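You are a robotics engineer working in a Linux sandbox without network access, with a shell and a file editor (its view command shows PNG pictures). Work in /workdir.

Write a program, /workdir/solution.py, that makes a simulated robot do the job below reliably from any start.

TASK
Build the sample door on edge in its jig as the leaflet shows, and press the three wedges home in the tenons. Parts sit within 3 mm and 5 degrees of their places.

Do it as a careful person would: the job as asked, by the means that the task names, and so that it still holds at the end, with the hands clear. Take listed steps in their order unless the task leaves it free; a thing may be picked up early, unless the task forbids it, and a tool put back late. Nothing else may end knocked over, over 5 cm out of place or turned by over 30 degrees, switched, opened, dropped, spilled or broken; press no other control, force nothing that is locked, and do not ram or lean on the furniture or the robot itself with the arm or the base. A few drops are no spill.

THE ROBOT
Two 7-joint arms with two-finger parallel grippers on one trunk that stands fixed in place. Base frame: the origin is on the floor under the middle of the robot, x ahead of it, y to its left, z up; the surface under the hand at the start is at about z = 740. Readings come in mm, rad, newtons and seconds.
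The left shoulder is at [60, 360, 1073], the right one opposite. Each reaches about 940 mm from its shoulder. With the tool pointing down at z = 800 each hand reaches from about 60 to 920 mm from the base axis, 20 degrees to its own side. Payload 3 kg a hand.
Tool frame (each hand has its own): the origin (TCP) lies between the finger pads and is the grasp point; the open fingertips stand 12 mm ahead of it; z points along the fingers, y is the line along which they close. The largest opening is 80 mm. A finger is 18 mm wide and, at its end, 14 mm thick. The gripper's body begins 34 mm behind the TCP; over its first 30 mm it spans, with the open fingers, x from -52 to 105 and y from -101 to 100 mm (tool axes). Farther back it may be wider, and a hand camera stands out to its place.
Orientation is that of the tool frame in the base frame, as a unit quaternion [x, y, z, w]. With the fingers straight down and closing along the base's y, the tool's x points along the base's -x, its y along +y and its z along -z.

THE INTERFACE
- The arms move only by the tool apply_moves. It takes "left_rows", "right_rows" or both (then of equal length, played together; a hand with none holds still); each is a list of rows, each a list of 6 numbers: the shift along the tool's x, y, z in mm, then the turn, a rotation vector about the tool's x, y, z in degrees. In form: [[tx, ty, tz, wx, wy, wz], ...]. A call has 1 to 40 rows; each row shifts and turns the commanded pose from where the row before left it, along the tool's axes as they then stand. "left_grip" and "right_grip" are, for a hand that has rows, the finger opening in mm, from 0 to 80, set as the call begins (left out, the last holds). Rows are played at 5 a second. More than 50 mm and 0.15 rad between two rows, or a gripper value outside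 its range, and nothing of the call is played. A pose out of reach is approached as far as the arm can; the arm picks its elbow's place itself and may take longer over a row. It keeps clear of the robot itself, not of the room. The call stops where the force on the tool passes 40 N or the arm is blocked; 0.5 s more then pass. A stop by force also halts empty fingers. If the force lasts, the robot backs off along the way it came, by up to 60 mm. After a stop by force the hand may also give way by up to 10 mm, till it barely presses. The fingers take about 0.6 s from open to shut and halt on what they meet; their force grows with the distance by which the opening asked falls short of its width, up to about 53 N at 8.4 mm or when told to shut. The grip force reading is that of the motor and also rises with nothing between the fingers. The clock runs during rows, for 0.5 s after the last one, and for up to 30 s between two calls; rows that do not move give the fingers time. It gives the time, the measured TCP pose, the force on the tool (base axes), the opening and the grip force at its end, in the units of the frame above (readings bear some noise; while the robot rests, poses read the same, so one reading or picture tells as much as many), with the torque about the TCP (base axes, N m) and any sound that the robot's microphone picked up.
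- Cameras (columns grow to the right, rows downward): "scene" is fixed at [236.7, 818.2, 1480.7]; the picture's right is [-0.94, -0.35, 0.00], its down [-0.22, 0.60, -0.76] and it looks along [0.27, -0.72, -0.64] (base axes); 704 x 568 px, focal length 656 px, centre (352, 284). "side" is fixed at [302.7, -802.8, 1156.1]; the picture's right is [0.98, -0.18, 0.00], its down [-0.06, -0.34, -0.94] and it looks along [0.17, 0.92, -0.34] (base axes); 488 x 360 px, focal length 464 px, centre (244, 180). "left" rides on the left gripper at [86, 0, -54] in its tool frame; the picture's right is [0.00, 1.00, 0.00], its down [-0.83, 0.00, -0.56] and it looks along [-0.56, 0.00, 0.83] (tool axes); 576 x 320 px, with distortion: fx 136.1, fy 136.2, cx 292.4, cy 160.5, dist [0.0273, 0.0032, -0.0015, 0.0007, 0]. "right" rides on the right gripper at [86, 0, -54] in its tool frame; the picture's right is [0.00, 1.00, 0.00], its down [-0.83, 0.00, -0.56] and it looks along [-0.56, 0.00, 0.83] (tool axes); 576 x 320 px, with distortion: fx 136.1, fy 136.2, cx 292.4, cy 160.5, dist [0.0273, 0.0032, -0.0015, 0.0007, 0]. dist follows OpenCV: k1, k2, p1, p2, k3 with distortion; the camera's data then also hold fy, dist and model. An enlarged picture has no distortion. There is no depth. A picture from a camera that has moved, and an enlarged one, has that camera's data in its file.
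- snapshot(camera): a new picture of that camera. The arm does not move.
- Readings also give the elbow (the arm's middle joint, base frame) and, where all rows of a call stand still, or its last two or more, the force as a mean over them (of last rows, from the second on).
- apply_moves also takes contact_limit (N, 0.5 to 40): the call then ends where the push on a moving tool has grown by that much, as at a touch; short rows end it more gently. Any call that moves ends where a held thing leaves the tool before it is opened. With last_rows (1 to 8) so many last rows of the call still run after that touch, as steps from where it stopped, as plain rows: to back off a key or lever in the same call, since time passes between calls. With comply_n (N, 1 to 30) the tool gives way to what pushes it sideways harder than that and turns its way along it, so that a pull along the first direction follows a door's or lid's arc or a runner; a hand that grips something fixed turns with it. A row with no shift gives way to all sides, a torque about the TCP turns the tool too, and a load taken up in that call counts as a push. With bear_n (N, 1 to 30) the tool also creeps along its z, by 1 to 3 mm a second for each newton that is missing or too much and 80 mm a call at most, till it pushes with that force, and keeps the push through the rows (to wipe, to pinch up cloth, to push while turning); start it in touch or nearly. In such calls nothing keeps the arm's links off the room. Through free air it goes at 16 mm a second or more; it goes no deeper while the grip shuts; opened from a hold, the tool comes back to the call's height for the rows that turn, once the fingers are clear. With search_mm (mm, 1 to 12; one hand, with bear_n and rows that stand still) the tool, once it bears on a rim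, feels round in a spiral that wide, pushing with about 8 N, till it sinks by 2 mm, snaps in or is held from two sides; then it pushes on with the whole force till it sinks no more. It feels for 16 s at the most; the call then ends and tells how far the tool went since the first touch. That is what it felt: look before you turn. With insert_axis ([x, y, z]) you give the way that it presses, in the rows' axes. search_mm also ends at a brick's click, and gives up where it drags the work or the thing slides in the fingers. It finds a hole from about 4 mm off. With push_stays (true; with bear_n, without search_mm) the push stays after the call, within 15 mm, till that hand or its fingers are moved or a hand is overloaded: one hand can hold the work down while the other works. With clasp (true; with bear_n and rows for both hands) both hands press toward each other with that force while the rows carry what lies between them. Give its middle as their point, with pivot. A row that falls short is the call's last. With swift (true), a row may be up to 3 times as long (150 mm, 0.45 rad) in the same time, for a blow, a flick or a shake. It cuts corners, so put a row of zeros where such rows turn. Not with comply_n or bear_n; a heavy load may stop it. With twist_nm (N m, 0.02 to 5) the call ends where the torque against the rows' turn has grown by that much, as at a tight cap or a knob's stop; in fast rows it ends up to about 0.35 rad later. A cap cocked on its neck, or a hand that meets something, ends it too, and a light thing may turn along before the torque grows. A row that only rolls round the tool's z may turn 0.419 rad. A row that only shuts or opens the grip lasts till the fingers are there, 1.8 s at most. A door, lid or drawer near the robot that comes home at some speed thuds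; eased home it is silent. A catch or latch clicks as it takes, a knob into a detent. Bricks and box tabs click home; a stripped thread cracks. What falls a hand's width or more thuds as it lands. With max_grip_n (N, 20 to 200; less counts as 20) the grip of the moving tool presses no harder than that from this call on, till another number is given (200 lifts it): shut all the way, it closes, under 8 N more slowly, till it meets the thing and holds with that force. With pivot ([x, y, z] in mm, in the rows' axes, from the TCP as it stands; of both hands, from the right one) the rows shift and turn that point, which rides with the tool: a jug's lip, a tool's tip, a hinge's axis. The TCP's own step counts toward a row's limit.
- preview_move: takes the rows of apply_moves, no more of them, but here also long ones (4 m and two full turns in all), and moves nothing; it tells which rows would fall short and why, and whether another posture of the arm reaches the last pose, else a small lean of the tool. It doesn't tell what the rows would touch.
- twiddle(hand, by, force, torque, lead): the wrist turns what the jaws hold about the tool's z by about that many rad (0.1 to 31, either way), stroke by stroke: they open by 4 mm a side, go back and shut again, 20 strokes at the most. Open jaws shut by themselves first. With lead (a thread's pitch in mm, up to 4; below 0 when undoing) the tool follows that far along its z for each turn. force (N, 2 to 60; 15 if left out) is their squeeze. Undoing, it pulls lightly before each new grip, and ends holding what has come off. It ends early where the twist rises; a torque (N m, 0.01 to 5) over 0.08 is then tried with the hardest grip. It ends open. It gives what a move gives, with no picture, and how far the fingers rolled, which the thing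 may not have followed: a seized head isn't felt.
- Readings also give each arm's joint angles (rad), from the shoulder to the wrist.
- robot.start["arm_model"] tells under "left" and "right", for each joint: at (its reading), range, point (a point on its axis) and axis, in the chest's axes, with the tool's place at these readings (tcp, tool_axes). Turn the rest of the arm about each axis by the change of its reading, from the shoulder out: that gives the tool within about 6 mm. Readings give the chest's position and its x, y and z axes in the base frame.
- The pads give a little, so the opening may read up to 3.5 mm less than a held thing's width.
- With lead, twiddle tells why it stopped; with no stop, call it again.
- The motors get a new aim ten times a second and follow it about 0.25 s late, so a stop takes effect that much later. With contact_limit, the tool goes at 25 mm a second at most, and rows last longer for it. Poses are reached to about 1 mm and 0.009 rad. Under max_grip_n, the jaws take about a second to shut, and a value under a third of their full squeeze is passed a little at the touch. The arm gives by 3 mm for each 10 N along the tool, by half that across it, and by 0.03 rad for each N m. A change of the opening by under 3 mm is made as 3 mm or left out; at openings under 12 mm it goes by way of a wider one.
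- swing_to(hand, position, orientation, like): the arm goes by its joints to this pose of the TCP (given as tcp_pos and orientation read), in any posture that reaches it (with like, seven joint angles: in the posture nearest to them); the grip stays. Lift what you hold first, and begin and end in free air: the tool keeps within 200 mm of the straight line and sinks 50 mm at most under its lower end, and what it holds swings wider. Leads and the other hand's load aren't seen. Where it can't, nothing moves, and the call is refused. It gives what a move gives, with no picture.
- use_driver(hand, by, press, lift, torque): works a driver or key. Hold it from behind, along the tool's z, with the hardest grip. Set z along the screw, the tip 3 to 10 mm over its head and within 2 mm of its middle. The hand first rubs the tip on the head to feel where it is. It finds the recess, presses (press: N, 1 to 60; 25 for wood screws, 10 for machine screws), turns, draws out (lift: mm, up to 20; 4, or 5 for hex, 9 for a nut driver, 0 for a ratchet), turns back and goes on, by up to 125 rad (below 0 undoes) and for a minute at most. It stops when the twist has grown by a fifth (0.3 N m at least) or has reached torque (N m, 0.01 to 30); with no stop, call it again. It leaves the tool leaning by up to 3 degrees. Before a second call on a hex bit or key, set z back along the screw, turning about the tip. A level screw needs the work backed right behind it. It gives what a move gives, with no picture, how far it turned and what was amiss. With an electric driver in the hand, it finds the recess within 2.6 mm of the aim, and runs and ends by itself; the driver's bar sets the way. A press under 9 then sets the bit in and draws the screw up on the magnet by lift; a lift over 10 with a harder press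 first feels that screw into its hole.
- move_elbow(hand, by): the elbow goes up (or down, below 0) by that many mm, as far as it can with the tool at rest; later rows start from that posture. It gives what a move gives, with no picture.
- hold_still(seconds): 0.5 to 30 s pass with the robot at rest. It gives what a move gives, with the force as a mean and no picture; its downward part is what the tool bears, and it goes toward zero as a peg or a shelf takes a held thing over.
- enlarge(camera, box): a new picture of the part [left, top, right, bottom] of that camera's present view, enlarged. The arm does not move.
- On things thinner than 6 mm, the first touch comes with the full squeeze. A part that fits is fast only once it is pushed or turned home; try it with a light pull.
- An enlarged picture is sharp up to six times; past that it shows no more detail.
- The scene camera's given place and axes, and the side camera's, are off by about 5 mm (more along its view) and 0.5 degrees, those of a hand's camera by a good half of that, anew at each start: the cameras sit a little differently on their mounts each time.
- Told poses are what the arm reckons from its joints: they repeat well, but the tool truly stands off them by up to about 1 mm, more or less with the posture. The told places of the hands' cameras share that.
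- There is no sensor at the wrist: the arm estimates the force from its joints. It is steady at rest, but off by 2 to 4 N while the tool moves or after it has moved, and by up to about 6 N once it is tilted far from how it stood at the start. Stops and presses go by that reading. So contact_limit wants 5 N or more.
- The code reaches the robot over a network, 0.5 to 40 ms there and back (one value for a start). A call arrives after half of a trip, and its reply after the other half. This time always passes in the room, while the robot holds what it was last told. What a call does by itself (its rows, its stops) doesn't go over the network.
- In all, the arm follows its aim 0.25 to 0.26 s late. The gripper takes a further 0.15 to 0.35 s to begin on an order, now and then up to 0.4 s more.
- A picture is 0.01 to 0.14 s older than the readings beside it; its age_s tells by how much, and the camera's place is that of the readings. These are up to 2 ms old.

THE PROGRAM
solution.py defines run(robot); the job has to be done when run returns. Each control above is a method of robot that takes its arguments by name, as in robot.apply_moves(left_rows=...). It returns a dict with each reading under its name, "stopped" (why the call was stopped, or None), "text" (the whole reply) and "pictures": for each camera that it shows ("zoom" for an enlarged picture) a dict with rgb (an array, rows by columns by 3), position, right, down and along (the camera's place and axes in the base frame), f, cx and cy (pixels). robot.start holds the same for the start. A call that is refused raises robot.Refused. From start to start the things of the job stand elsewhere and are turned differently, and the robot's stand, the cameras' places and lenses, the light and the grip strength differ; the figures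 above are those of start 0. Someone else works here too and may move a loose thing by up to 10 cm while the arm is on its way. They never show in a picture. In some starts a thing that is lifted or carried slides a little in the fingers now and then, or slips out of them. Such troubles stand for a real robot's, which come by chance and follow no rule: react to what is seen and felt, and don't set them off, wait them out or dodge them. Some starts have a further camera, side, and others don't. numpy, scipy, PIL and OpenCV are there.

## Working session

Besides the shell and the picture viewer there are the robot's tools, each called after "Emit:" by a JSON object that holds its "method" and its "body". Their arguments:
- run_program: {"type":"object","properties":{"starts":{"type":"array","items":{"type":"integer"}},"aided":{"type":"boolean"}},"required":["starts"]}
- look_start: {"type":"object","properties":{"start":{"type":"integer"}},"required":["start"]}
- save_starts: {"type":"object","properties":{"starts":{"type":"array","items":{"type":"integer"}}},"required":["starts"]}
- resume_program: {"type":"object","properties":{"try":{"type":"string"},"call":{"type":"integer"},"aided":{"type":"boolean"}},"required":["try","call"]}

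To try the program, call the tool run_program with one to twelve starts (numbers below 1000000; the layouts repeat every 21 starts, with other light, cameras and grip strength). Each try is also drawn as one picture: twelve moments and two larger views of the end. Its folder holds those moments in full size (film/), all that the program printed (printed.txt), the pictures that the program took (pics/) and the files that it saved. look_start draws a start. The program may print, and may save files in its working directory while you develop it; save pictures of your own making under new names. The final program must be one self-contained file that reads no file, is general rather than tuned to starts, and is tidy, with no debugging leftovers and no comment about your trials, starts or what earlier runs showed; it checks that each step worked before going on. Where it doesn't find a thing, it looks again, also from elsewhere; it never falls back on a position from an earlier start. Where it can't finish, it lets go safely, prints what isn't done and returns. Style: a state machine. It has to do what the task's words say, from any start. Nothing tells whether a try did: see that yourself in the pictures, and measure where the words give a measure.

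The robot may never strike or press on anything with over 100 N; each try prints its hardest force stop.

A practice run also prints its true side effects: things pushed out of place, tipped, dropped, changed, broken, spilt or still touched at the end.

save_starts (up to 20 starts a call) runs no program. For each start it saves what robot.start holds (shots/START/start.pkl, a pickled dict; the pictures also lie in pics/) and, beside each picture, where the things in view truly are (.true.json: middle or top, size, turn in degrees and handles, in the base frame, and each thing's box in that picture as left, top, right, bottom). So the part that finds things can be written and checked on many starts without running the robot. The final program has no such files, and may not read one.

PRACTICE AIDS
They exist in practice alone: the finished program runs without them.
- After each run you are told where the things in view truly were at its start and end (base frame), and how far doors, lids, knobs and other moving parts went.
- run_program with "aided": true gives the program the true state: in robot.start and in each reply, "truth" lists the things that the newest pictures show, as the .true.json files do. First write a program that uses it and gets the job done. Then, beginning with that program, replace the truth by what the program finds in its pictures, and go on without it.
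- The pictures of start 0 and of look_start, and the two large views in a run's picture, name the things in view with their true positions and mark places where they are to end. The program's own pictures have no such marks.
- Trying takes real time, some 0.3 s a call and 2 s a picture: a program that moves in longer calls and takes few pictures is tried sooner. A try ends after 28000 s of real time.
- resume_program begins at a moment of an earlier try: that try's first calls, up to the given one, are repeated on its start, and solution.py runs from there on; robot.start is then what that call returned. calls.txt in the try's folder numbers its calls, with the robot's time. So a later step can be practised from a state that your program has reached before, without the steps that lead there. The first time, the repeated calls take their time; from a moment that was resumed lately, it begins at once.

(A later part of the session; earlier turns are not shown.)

```bash
cd /workdir && cat src/00_head* src/10_geometry* src/20_models* src/30_vision*
```

```text
"""Build the sample door on edge in its jig and press the three wedges home.

The parts are known solids.  They are found by carving a voxel volume out of hand-camera
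pictures and are then placed exactly by fitting their edges.  A state machine follows the
leaflet: hinge stile, three rails, red, white and red boards, lock stile, wedges.

Units are mm and rad unless a name says degrees.  Poses are 4 x 4 matrices; a twist is a
shift followed by a rotation vector.
"""
import functools
import itertools

import cv2
import numpy as np
from scipy import ndimage
from scipy.spatial import ConvexHull
from scipy.spatial.transform import Rotation


# ---------------------------------------------------------------- poses and solids

X, Y, Z = np.eye(3)


def first(pair):
    return pair[0]


def unit(v):
    v = np.asarray(v, float)
    return v / np.maximum(np.linalg.norm(v, axis=-1, keepdims=True), 1e-12)


def frame(axes=None, place=(0, 0, 0)):
    pose = np.eye(4)
    if axes is not None:
        pose[:3, :3] = axes
    pose[:3, 3] = place
    return pose


def shift(x=0.0, y=0.0, z=0.0):
    return frame(None, (x, y, z))


def rotation(vector):
    return cv2.Rodrigues(np.array(vector, float))[0]


def rotation_vector(axes):
    return Rotation.from_matrix(axes).as_rotvec()


def turn(axis, degrees):
    return frame(rotation(np.asarray(axis) * np.radians(degrees)))


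def inverse(pose):
    return np.linalg.inv(pose)


def moved(pose, points):
    return np.asarray(points, float) @ pose[:3, :3].T + pose[:3, 3]


def offset(poses, vectors):
    """The pose, or stack of poses, shifted by these vectors."""
    poses = np.array(poses, float)
    poses[..., :3, 3] += vectors
    return poses


def raised(poses, height):
    return offset(poses, np.multiply.outer(height, Z))


def from_twist(twist):
    return frame(rotation(twist[3:]), twist[:3])


def to_twist(pose):
    return np.r_[pose[:3, 3], rotation_vector(pose[:3, :3])]


def adjoint(pose):
    """Maps a small twist in the pose's own axes to one about the base's origin."""
    out = np.zeros((6, 6))
    out[:3, :3] = out[3:, 3:] = pose[:3, :3]
    out[:3, 3:] = np.cross(pose[:3, 3], pose[:3, :3].T).T
    return out


def apart(a, b):
    """Distance in mm and angle in degrees between two poses."""
    cosine = (np.trace(a[:3, :3].T @ b[:3, :3]) - 1) / 2
    return np.linalg.norm(a[:3, 3] - b[:3, 3]), np.degrees(np.arccos(np.clip(cosine, -1, 1)))


def between(a, b, step, degrees, count=1):
    """Poses along the straight way from a (left out) to b, at least count of them."""
    distance, angle = apart(a, b)
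    count = int(max(count, np.ceil(distance / step), np.ceil(angle / degrees)))
    spin = rotation_vector(a[:3, :3].T @ b[:3, :3])
    return [frame(a[:3, :3] @ rotation(spin * t), a[:3, 3] + (b[:3, 3] - a[:3, 3]) * t)
            for t in np.arange(1, count + 1) / count]


def block(x0, x1, y0, y1, z0, z1):
    return np.array(list(itertools.product((x0, x1), (y0, y1), (z0, z1))), float)


def loft(*levels):
    """Corners of stacked rectangles, each given as z, x0, x1, half its depth in y."""
    return np.array([(x, y, z) for z, x0, x1, half in levels
                     for x in (x0, x1) for y in (-half, half)], float)


def mirrored(pieces, axis):
    flip = np.where(np.arange(3) == axis, -1, 1)
    return list(pieces) + [piece * flip for piece in pieces]


def as_box(corners, pose=None):
    """A box as one row: middle, half sizes, axes."""
    pose = np.eye(4) if pose is None else pose
    low, high = corners.min(0), corners.max(0)
    return np.r_[moved(pose, (low + high) / 2), (high - low) / 2, pose[:3, :3].ravel()]


def moved_boxes(pose, boxes):
    """The boxes as seen from outside the pose; for a stack of poses, a stack of such sets."""
    axes, place = pose[..., None, :3, :3], pose[..., None, :3, 3]
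    middles = (axes @ boxes[..., :3, None])[..., 0] + place
    turned = (axes @ boxes[..., 6:].reshape(*boxes.shape[:-1], 3, 3)).reshape(*middles.shape[:-1], 9)
    return np.concatenate([middles, np.broadcast_to(boxes[..., 3:6], middles.shape), turned], -1)


def grown(boxes, margin):
    return boxes + np.r_[np.zeros(3), np.full(3, margin), np.zeros(9)]


def rod_box(a, b, radius):
    """A box round the line from a to b; for rows of points, rows of boxes."""
    along = unit(b - a)
    side = unit(np.cross(along, np.where(np.abs(along[..., 2:]) < 0.9, Z, X)))
    halves = np.linalg.norm(b - a, axis=-1, keepdims=True) / 2 * Z + (radius, radius, 0)
    axes = np.stack([side, np.cross(along, side), along], -1).reshape(*along.shape[:-1], 9)
    return np.concatenate([(a + b) / 2, halves, axes], -1)


def box_gaps(ours, theirs, far=60.0):
    """Lower bounds of the gaps between two sets of boxes, up to far; below 0 they overlap."""
    gaps = np.full((len(ours), len(theirs)), far)
    axes_a, axes_b = ours[:, 6:].reshape(-1, 3, 3), theirs[:, 6:].reshape(-1, 3, 3)
    reach_a = np.einsum("nij,nj->ni", np.abs(axes_a), ours[:, 3:6])
    reach_b = np.einsum("nij,nj->ni", np.abs(axes_b), theirs[:, 3:6])
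    near = True
    for k in range(3):
        near = near & (np.abs(theirs[:, k] - ours[:, k, None]) < reach_a[:, k, None] + (reach_b[:, k] + far))
    i, j = np.nonzero(near)
    if len(i):
        back = axes_a[i].transpose(0, 2, 1)
        rel, t = back @ axes_b[j], (back @ (theirs[j, :3] - ours[i, :3])[..., None])[..., 0]
        mag, a, b = np.abs(rel), ours[i, 3:6], theirs[j, 3:6]
        face_a = np.abs(t) - a - (mag @ b[..., None])[..., 0]
        face_b = np.abs((t[:, None] @ rel)[:, 0]) - b - (a[:, None] @ mag)[:, 0]
        u, v = [1, 2, 0], [2, 0, 1]
        edge = (np.abs(t[:, v, None] * rel[:, u] - t[:, u, None] * rel[:, v])
                - a[:, u, None] * mag[:, v] - a[:, v, None] * mag[:, u]
                - b[:, None, u] * mag[:, :, v] - b[:, None, v] * mag[:, :, u])
        length = np.sqrt(np.maximum(1 - rel ** 2, 1e-9))
        edge = np.where(length > 0.05, edge / length, -1e9).reshape(-1, 9)
        gaps[i, j] = np.minimum(far, functools.reduce(np.maximum, [*face_a.T, *face_b.T, *edge.T]))
    return gaps


def least_gaps(sets, obstacles, far=60.0):
    """For each set in a stack of sets of boxes, its least gap to the obstacles."""
    parts = np.array_split(sets, 1 + sets[..., 0].size // 3000)
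    gaps = [box_gaps(part.reshape(-1, 15), obstacles, far).min(1, initial=far) for part in parts]
    return np.concatenate(gaps).reshape(sets.shape[:2]).min(1, initial=far)


def rays_into_boxes(origin, rays, boxes):
    """How far each ray goes until it enters one of the boxes."""
    if not len(boxes):
        return np.full(len(rays), np.inf)
    axes = boxes[:, 6:].reshape(-1, 3, 3)
    start = np.einsum("ki,kij->jk", origin - boxes[:, :3], axes)
    enter, leave = -np.inf, np.inf
    for j in range(3):
        rate = axes[:, :, j] @ rays.T
        rate = 1 / np.where(np.abs(rate) < 1e-9, 1e-9, rate)
        middle, spread = -start[j, :, None] * rate, boxes[:, 3 + j, None] * np.abs(rate)
        enter, leave = np.maximum(enter, middle - spread), np.minimum(leave, middle + spread)
    return np.where((enter < leave) & (enter > 0), enter, np.inf).min(0)


class Shape:
    """A solid made of convex pieces, with points along its edges and boxes round it."""

    def __init__(self, pieces, colour, boxes=None, lines=(), spacing=5.0):
        self.pieces, self.colour, self.point_weight = pieces, colour, min(spacing / 5, 1)
        corners = np.vstack(pieces)
        self.low, self.high = corners.min(0), corners.max(0)
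        self.length_axis = np.eye(3)[(self.high - self.low).argmax()]
        self.corners = block(*np.column_stack([self.low, self.high]).ravel())
        self.boxes = np.array([as_box(corners)] if boxes is None else boxes)
        faces, segments = zip(*map(self.faces_and_edges, pieces))
        most = max(map(len, faces))
        self.planes = np.array([np.vstack([f] + [f[:1]] * (most - len(f))) for f in faces])
        points, tangents = self.along_edges(sum(segments, []), spacing)
        keep = self.on_crease(points, tangents)
        self.points, self.tangents = points[keep], tangents[keep]
        if len(lines):
            points, tangents = self.along_edges(np.asarray(lines, float), spacing)
            self.points = np.vstack([self.points, points])
            self.tangents = np.vstack([self.tangents, tangents])
        half_turns = [np.eye(4)] + [turn(axis, 180) for axis in (Z, X, Y)]
        self.symmetries = [pose for pose in half_turns if np.abs(self.outside(moved(pose, self.points))).max() < 0.1]
        self.flips = []
        for pose in half_turns:
            if not any(np.allclose(pose, flip @ same) for flip in self.flips for same in self.symmetries):
                self.flips.append(pose)

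    def outline(self):
        """The same solid without its colour, which is hard to tell in the shade of a hand."""
        return Shape(self.pieces, None, self.boxes, spacing=max(2, (self.high - self.low).max() / 60))

    @staticmethod
    def faces_and_edges(corners):
        hull = ConvexHull(corners)
        edges = [corners[sorted(set(hull.simplices[i]) & set(hull.simplices[j]))]
                 for i, near in enumerate(hull.neighbors) for j in near
                 if i < j and hull.equations[i, :3] @ hull.equations[j, :3] < 0.999]
        return np.unique(hull.equations.round(6), axis=0), edges

    @staticmethod
    def along_edges(segments, spacing):
        points, tangents = [], []
        for a, b in segments:
            length = np.linalg.norm(b - a)
            if length > 2.5:
                count = int(max(length / spacing, min(length / 2, 8), 1))
                points.append(a + np.outer((np.arange(count) + 0.5) / count, b - a))
                tangents.append(np.tile((b - a) / length, (count, 1)))
        points, tangents = np.vstack(points), np.vstack(tangents)
        once = np.sort(np.unique(points.round(1), axis=0, return_index=True)[1])
        return points[once], tangents[once]

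    def on_crease(self, points, tangents):
        """True where the solid does not simply lie on one side of the point, or all round it."""
        u = unit(np.cross(tangents, (0.31, 0.57, 0.76)))
        v = np.cross(tangents, u)
        count = sum(self.outside(points + 0.2 * (np.cos(a) * u + np.sin(a) * v)) < 0
                    for a in np.arange(24) * np.pi / 12)
        return (np.abs(count - 12) > 1) & (count < 23)

    def lattice(self, margin):
        """Points that fill the shape's boxes, grown by the margin."""
        return np.array([box[:3] + point for box in self.boxes for point in itertools.product(
            *(np.linspace(-half, half, 2 + int(half / 9)) for half in box[3:6] + margin))])

    def outside(self, points):
        """Roughly how far the points lie outside the solid; below 0 they are inside."""
        return (self.planes[..., :3] @ points.T + self.planes[..., 3:]).max(1).min(0)

    def cast(self, origin, rays):
        """How far each ray goes until it enters the solid."""
        rate = (self.planes[..., :3] @ rays.T).astype(np.float32)
        height = (self.planes[..., :3] @ origin + self.planes[..., 3]).astype(np.float32)
        rate[rate == 0] = 1e-9
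        way = -height[..., None] / rate
        enter = np.where(rate < 0, way, 0).max(1)
        leave = np.where(rate > 0, way, np.inf).min(1)
        return np.where(enter < leave, enter, np.inf).min(0)


# ---------------------------------------------------------------- the kit, the bench and the hand
# A part's x runs along the door, its y through the door and its z upward, as it sits when built.

PITCH, SLOT, GROOVE = 132.0, 4.9, 6.0       # between rails; half width and depth of the grooves
JIG_FLOOR, STILE_HALF = 8.0, 18.0
RAIL_HALF, SHOULDER_LOW, SHOULDER_HIGH, FORK_DEPTH = 88.5, -69.5, 50.5, 18.0
BOARD_HALF, WEDGE_HALF = 21.7, 19.0


def family(name):
    return name.split()[-1]


def jig_shape():
    walls = mirrored(mirrored([block(45, 180, 11.5, 40, JIG_FLOOR, 26)], 1)
                     + [block(160.7, 180, -11.5, 11.5, JIG_FLOOR, 26)], 0)
    pieces = [block(-180, 180, -40, 40, 0, JIG_FLOOR)] + walls
    return Shape(pieces, "grey", [as_box(piece) for piece in pieces], spacing=7)


def stand_shape(half_x, half_y, height, slots=()):
    rims = [[(x + a * 5, b * 11.6, height), (x + c * 5, d * 11.6, height)] for x in slots
            for a, b, c, d in ((-1, -1, 1, -1), (1, -1, 1, 1), (1, 1, -1, 1), (-1, 1, -1, -1))]
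    return Shape([block(-half_x, half_x, -half_y, half_y, 0, height)], "grey", lines=rims, spacing=7)


def stile_shape(through):
    """The hinge stile is grooved on top; the lock stile underneath, and its mortises go through."""
    low, high = (GROOVE - 18, 18) if through else (-18, 18 - GROOVE)
    core = [block(11.5, PITCH - 11.5, -SLOT, SLOT, low, high),
            block(PITCH + 11.5, 144.4, -SLOT, SLOT, low, high), block(144.4, 160, -SLOT, SLOT, -18, 18)]
    floor = [] if through else [block(-160, 160, -SLOT, SLOT, -18, -3)]
    cheeks = mirrored([block(-160, 160, SLOT, 11, -18, 18)], 1)
    return Shape(cheeks + mirrored(core, 0) + floor, "wood", spacing=7)


def rail_shape(both_grooves):
    """An end rail is grooved on its +x side, the lock rail on both sides."""
    root = RAIL_HALF - FORK_DEPTH
    pieces = mirrored([block(-18, 18, SLOT, 11, SHOULDER_LOW, SHOULDER_HIGH)], 1) + [
        block(-18 + GROOVE * both_grooves, 18 - GROOVE, -SLOT, SLOT, SHOULDER_LOW, SHOULDER_HIGH),
        loft((SHOULDER_LOW, -11, 11, 4.5), (-85.5, -11, 11, 4.5), (-RAIL_HALF, -9.2, 9.2, 4.5)),
        block(-11, 11, -4.5, 4.5, SHOULDER_HIGH, root)]
    pieces += mirrored([loft((root, 2.2, 11, 4.5), (84.6, 4.2, 11, 4.5), (RAIL_HALF, 4.75, 9, 4.5))], 0)
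    boxes = [as_box(block(-18, 18, -11, 11, SHOULDER_LOW, SHOULDER_HIGH)),
             as_box(block(-11, 11, -4.5, 4.5, -RAIL_HALF, RAIL_HALF))]
    return Shape(pieces, "wood", boxes)


def board_shape(colour):
    """A box with all its edges bevelled."""
    core = block(-51.2, 51.2, -2.3, 2.3, 2.2 - BOARD_HALF, BOARD_HALF - 2.2)
    return Shape([np.vstack([core + 2.2 * np.sign(core) * axis for axis in (X, Y, Z)])], colour)


def wedge_shape():
    return Shape([loft((-WEDGE_HALF, -2.2, 2.2, 3.6), (-17.7, -2.5, 2.5, 4.3), (17.4, -6.85, 6.85, 4.3),
                       (WEDGE_HALF, -6.25, 6.25, 3.8))], "brown", spacing=3)


def leaflet_shape():
    """The leaning sheet and its prop; the origin is the middle of its foot, x leads away from the reader."""
    run, rise, depth, half = 151.0, 265.0, 193.0, 210.0
    sheet = np.array([(x + dx, y, z) for x, z in ((0, 0), (run, rise)) for dx in (0, 1) for y in (-half, half)])
    lean = turn(Y, np.degrees(np.arctan2(run, rise)))
    boxes = [as_box(block(0, 12, -half, half, 0, np.hypot(run, rise)), lean),
             as_box(block(20, depth, -half, half, 0, 4)),
             as_box(block(run - 60, depth - 25, -half, half, 0, 110)),
             as_box(block(run - 20, run + 35, -half, half, 110, 220))]
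    return Shape([sheet], "white", boxes, spacing=10)


SHAPES = {"hinge stile": stile_shape(False), "lock stile": stile_shape(True),
          "end rail": rail_shape(False), "lock rail": rail_shape(True),
          "red board": board_shape("red"), "white board": board_shape("white"),
          "wedge": wedge_shape(),
          "jig": jig_shape(), "rail stand": stand_shape(130, 58, 24, (-35, 35, 105)),
          "wedge stand": stand_shape(75, 25, 16), "board rack": stand_shape(131, 68, 16),
          "leaflet": leaflet_shape()}

# The fixtures are screwed to the bench.  Its frame lies under the jig's middle, x across the jig.
BENCH_HEIGHT = 740.0
FIXTURES = {"jig": turn(Z, 90), "rail stand": shift(-45, 290), "wedge stand": shift(-40, 405),
            "board rack": shift(-45, -300)}
BENCH_TOP = block(-255, 345, -1500, 480, -40, 0)
SURROUNDINGS = np.array([as_box(BENCH_TOP), as_box(block(375, 500, -1500, 1500, -700, 1500)),
                         as_box(block(-255, 345, -1500, -530, 0, 35)),
                         as_box(block(110, 345, -1500, -640, 0, 280)),
                         as_box(block(-255, 500, 720, 1500, -700, 1500))])
WORK_AREA = block(-345, 375, -530, 560, 0, 0)
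RACK_SLOTS = [shift(44 * i - 110, 0, 5 + BOARD_HALF) @ turn(Z, 90) for i in range(6)]
WEDGE_SLOTS = [shift(48 * i - 48, 0, 4 + WEDGE_HALF) @ turn(Z, 90) for i in range(3)]

# The hand in its tool frame: body, flange, wrist, side box, camera and the camera's stalk.
HAND_BODY = np.array([as_box(block(-21, 21, -103, 103, -110, -34)), as_box(block(-33, 33, -33, 33, -110, -91)),
                      as_box(block(-46, 46, -103, 103, -155, -109)), as_box(block(-50, 50, -50, 50, -295, -155)),
                      as_box(block(-54, -27, -17, 17, -85, -45)),
                      as_box(block(-13.5, 13.5, -14, 14, -14, 13), shift(92.5, 0, -66) @ turn(Y, -34)),
                      rod_box(np.array([85.0, 0, -72]), np.array([25.0, 0, -99]), 7)])
FINGERS = np.array([as_box(piece) for piece in mirrored(
    [block(-9.3, 9.3, 0, 14.7, -6, 12), block(-10, 10, 7, 20, -16, -6), block(-11, 11, 10, 26.5, -34, -16)], 1)])


def hand_boxes(opening):
    """Boxes round the hand at that opening; for several openings, a stack of such sets."""
    boxes = np.tile(np.vstack([FINGERS, HAND_BODY]), (*np.shape(opening), 1, 1))
    boxes[..., :len(FINGERS), 1] += np.multiply.outer(opening, np.sign(FINGERS[:, 1]) / 2)
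    return boxes

# ---------------------------------------------------------------- pictures and edge fitting

# Middle and half range of each colour, as warmth log(r / b) and greenness log(g / sqrt(r b)).
COLOURS = {"green": (0.0, 0.25, 0.22, 0.12), "grey": (0.0, 0.0, 0.25, 0.09),
           "wood": (1.15, 0.13, 0.75, 0.17), "red": (0.85, -0.2, 0.45, 0.13),
           "brown": (0.65, -0.06, 0.38, 0.1), "white": (0.1, 0.01, 0.22, 0.08)}
BENCH_GREENNESS = 0.19
ARM_ERROR = np.array([0.7, 0.7, 0.7, 0.002, 0.002, 0.002])
MOUNT_ERROR = np.array([3.0, 3.0, 3.0, 0.006, 0.006, 0.006])
FREE = np.array([30.0, 30.0, 30.0, 0.3, 0.3, 0.3])
NEARLY = np.array([3.0, 3.0, 3.0, 0.03, 0.03, 0.03])
SEATED = np.array([1.0, 1.0, 2.0, 0.01, 0.015, 0.01])
FIRM = np.array([0.8, 0.6, 0.8, 0.01, 0.015, 0.01])     # how well a grip is known, in the tool's axes
SLID = np.array([4.0, 1.0, 4.0, 0.02, 0.1, 0.02])       # and how well once the part has slid


class Posed:
    """Anything with a pose that a fit may change."""

    def __init__(self, pose=None):
        self.pose = np.eye(4) if pose is None else pose


class Thing(Posed):
    def __init__(self, name, shape, pose=None):
        super().__init__(pose)
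        self.name, self.shape = name, shape
        self.loose = False                      # a part that is not yet in the door
        self.sure = family(name) != "rail"      # its kind is beyond doubt
        self.attempts = []                      # the arms that have tried to get it from where it lies

    def boxes(self, pose=None):
        return moved_boxes(self.pose if pose is None else pose, self.shape.boxes)

    def cast(self, origin, rays):
        """How far each ray goes until it enters the thing."""
        way = rays_into_boxes(origin, rays, self.boxes())
        near = np.isfinite(way)
        if near.any():
            way[near] = self.shape.cast(moved(inverse(self.pose), origin), rays[near] @ self.pose[:3, :3])
        return way


def tints(rgb):
    """Warmth, greenness and brightness of each pixel."""
    r, g, b = np.moveaxis(np.log(cv2.GaussianBlur(rgb.astype(np.float32), (0, 0), 0.8) + 2), -1, 0)
    return r - b, g - (r + b) / 2, np.exp(g)


class Camera(Posed):
    """A camera's lens and colour cast and, as its pose, the error of its mount."""

    def __init__(self, name, picture):
        super().__init__()
        self.name, self.cast, self.light = name, (0.0, 0.0), 90.0
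        self.size = np.array(picture["rgb"].shape[1::-1])
        self.lens = np.array([[picture["f"], 0, picture["cx"]],
                              [0, picture.get("fy", picture["f"]), picture["cy"]], [0, 0, 1]], float)
        self.distortion = np.array(picture.get("dist", np.zeros(5)), float)
        self.balance([picture["rgb"]])

    def balance(self, pictures):
        """Take the green bench as the measure of colour and brightness."""
        warmth, green, light = np.hstack([np.reshape(tints(rgb), (3, -1)) for rgb in pictures])
        bench = (green > 0.12) & (np.abs(warmth) < 0.35) & (light > 30)
        if bench.mean() > 0.02:
            self.cast = np.median(warmth[bench]), np.median(green[bench]) - BENCH_GREENNESS
            self.light = np.median(light[bench])

    def pixels(self, local):
        """Where points, given in the camera's frame, lie in its whole picture."""
        slopes = np.clip(local[:, :2] / np.maximum(local[:, 2:], 1), -3, 3)
        return cv2.projectPoints(np.column_stack([slopes, np.ones(len(local))]), np.zeros(3), np.zeros(3),
                                 self.lens, self.distortion)[0][:, 0]


class View:
    """An enlarged picture from the pose that the arm tells.

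    Its station is the arm's error, shared by pictures from one place; the blockers are boxes round the robot.
    """

    def __init__(self, picture, told, camera, station, blockers):
        self.told, self.camera, self.station, self.blockers = told, camera, station, blockers
        self.f, self.centre = picture["f"], np.array([picture["cx"], picture["cy"]]) - 0.5
        self.rgb = np.asarray(picture["rgb"])
        self.size = np.array(self.rgb.shape[1::-1])
        self.masks = {}

    @property
    def pose(self):
        return self.told @ self.station.pose @ self.camera.pose

    def project(self, points):
        local = moved(inverse(self.pose), points)
        depth = local[..., 2]
        return local[..., :2] / np.maximum(depth, 1)[..., None] * self.f + self.centre, depth

    def holds(self, pixels, depth, margin=0):
        return (depth > 25) & (pixels >= margin).all(-1) & (pixels < self.size - 1 - margin).all(-1)

    def rays(self, pixels):
        local = np.column_stack([(pixels - self.centre) / self.f, np.ones(len(pixels))])
        return unit(local) @ self.pose[:3, :3].T

    def mask(self, colour):
        """Per pixel: 2 where it has that colour, 0 where not, 1 where it is too dark to tell."""
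        if colour not in self.masks:
            warmth, green, light = tints(self.rgb)
            w, g, w_range, g_range = COLOURS[colour]
            has = ((np.abs(warmth - self.camera.cast[0] - w) < w_range)
                   & (np.abs(green - self.camera.cast[1] - g) < g_range))
            if colour == "white":
                has &= light > 1.25 * self.camera.light
            self.masks[colour] = np.where(has, 2, self.rgb.max(2) < 28).astype(np.uint8)
        return self.masks[colour]

    def coloured(self, colour, pixels):
        at = np.clip(np.rint(pixels), 0, self.size - 1).astype(int)
        return self.mask(colour)[at[..., 1], at[..., 0]] / 2

    def unhidden(self, points, others):
        """True where neither the robot nor one of the other things hides the point."""
        eye = self.pose[:3, 3]
        rays, way = unit(points - eye), np.linalg.norm(points - eye, axis=1)
        clear = rays_into_boxes(eye, rays, self.blockers) > way
        for other in others:
            clear &= other.cast(eye, rays) > way - 1.0
        return clear


class Track:
    """The picture's edges that lie within reach (mm) of a thing's visible edges."""

    PEAKS = 5

    def __init__(self, view, thing, others, reach):
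        self.view, self.thing = view, thing
        shape, eye = thing.shape, view.pose[:3, 3]
        points = moved(thing.pose, shape.points)
        pixels, depth = view.project(points)
        along = view.project(points + shape.tangents @ thing.pose[:3, :3].T)[0] - pixels
        scale = view.f / np.maximum(depth, 1)
        keep = np.flatnonzero(view.holds(pixels, depth, 4) & (np.linalg.norm(along, axis=1) > 0.25 * scale))
        if len(keep):
            way = np.linalg.norm(points[keep] - eye, axis=1)
            keep = keep[thing.cast(eye, unit(points[keep] - eye)) > way - 0.4]
        if len(keep):
            keep = keep[view.unhidden(points[keep], [other for other in others if other is not thing])]
        self.count = len(keep)
        if self.count:
            self.points, self.start, self.scale = shape.points[keep], pixels[keep], scale[keep]
            along = unit(along[keep])
            self.normal = along[:, ::-1] * (1, -1)
            self.offsets, self.strength = self.find_peaks(along, reach)
            if shape.colour:
                self.weigh_by_colour()

    def find_peaks(self, along, reach):
        half = int(np.clip(reach * np.median(self.scale), 3, 45)) + 2
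        steps = np.arange(-half, half + 1)
        line = self.start[:, None] + steps[:, None] * self.normal[:, None]
        profile = sum(cv2.remap(self.view.rgb, (line + k * along[:, None]).astype(np.float32), None,
                                cv2.INTER_LINEAR, borderMode=cv2.BORDER_REPLICATE).astype(np.float32)
                      for k in (-2, -1, 0, 1, 2)) / 5
        slope = np.linalg.norm(profile[:, 2:] - profile[:, :-2], axis=2)
        light = np.linalg.norm(profile[:, 2:] + profile[:, :-2], axis=2) / 2
        before, here, after = slope[:, :-2], slope[:, 1:-1], slope[:, 2:]
        contrast = np.where((here > before) & (here >= after), here / (light[:, 1:-1] + 40), 0)
        offsets = steps[2:-2] + 0.5 * (before - after) / np.minimum(before - 2 * here + after, -1e-6)
        best = np.argsort(-contrast, axis=1)[:, :self.PEAKS]
        contrast = np.take_along_axis(contrast, best, 1)
        offsets = np.clip(np.take_along_axis(offsets, best, 1), -half, half)
        return offsets, contrast ** 2 / (contrast ** 2 + 0.07 ** 2)

    def weigh_by_colour(self):
        """An edge counts for less where the thing's colour is missing on its side of it."""
        view, eye = self.view, self.view.pose[:3, 3]
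        found = self.start[:, None] + self.offsets[..., None] * self.normal[:, None]
        for side in (-2.5, 2.5):
            solid = np.isfinite(self.thing.cast(eye, view.rays(self.start + side * self.normal)))
            has = view.coloured(self.thing.shape.colour, found + side * self.normal[:, None])
            self.strength = self.strength * np.where(solid[:, None], 0.3 + 0.7 * has, 1)

    def misses(self):
        """Pixels from the thing's edges, as they now lie, to the edges that were found."""
        now = self.view.project(moved(self.thing.pose, self.points))[0]
        return self.offsets - ((now - self.start) * self.normal).sum(1)[:, None]

    def support(self):
        """From 0 to 1 for each edge point: how well the picture bears it out."""
        width = np.hypot(0.8, 0.4 * self.scale)[:, None]
        return (self.strength * np.exp(-0.5 * (self.misses() / width) ** 2)).max(1)

    def equations(self, blur):
        """Rates of the misses for a twist of the thing about the origin, the misses, their weights."""
        camera, points = self.view.pose, moved(self.thing.pose, self.points)
        local = moved(inverse(camera), points)
        rate = np.column_stack([self.normal, -(self.normal * local[:, :2]).sum(1) / local[:, 2]])
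        rate = rate * (self.view.f / local[:, 2:]) @ camera[:3, :3].T
        misses, width = self.misses(), np.hypot(0.7, blur * self.scale)
        votes = self.strength * np.exp(-0.5 * (misses / width[:, None]) ** 2)
        total = votes.sum(1)
        miss = (votes * misses).sum(1) / np.maximum(total, 1e-9)
        weight = total / (total + 0.15) / (6 * (0.5 + (max(blur, 0.3) * self.scale) ** 2))
        return np.hstack([rate, np.cross(points, rate)]), miss, weight * self.thing.shape.point_weight


def fit(views, things, priors, others=(), reaches=(5.0, 1.5)):
    """Move whatever has a prior, {posed: (pose, spread)}, until the things' edges match the views.

    Things, cameras and stations may have priors.  Returns the tracks and each one's covariance.
    """
    slots = {posed: slice(6 * i, 6 * i + 6) for i, posed in enumerate(priors)}
    hiding = list(things) + [other for other in others if other not in things]
    for reach in reaches:
        tracks = [Track(view, thing, hiding, reach) for view in views for thing in things]
        tracks = [track for track in tracks if track.count]
        for blur in np.geomspace(0.6 * reach, max(0.12 * reach, 0.2), 7):
            normal, right = np.zeros((6 * len(slots),) * 2), np.zeros(6 * len(slots))
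            for posed, (pose, spread) in priors.items():
                normal[slots[posed], slots[posed]] += np.diag(spread ** -2.0)
                right[slots[posed]] += to_twist(inverse(posed.pose) @ pose) / spread ** 2
            for track in tracks:
                view = track.view
                rates, miss, weight = track.equations(blur)
                square, pull = rates.T @ (rates * weight[:, None]), rates.T @ (miss * weight)
                parts = [(slots[posed], sign * adjoint(pose)) for posed, sign, pose in (
                    (track.thing, 1, track.thing.pose), (view.camera, -1, view.pose),
                    (view.station, -1, view.told @ view.station.pose)) if posed in slots]
                for rows, a in parts:
                    right[rows] += a.T @ pull
                    for columns, b in parts:
                        normal[rows, columns] += a.T @ square @ b
            step = np.linalg.solve(normal, right)
            for posed, slot in slots.items():
                posed.pose = posed.pose @ from_twist(step[slot])
    covariance = np.linalg.inv(normal)
    return tracks, {posed: covariance[slot, slot] for posed, slot in slots.items()}


def supports(tracks, thing):
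    return np.concatenate([track.support() for track in tracks if track.thing is thing] + [np.zeros(0)])


def station_priors(views):
    return {view.station: (np.eye(4), ARM_ERROR) for view in views}
```

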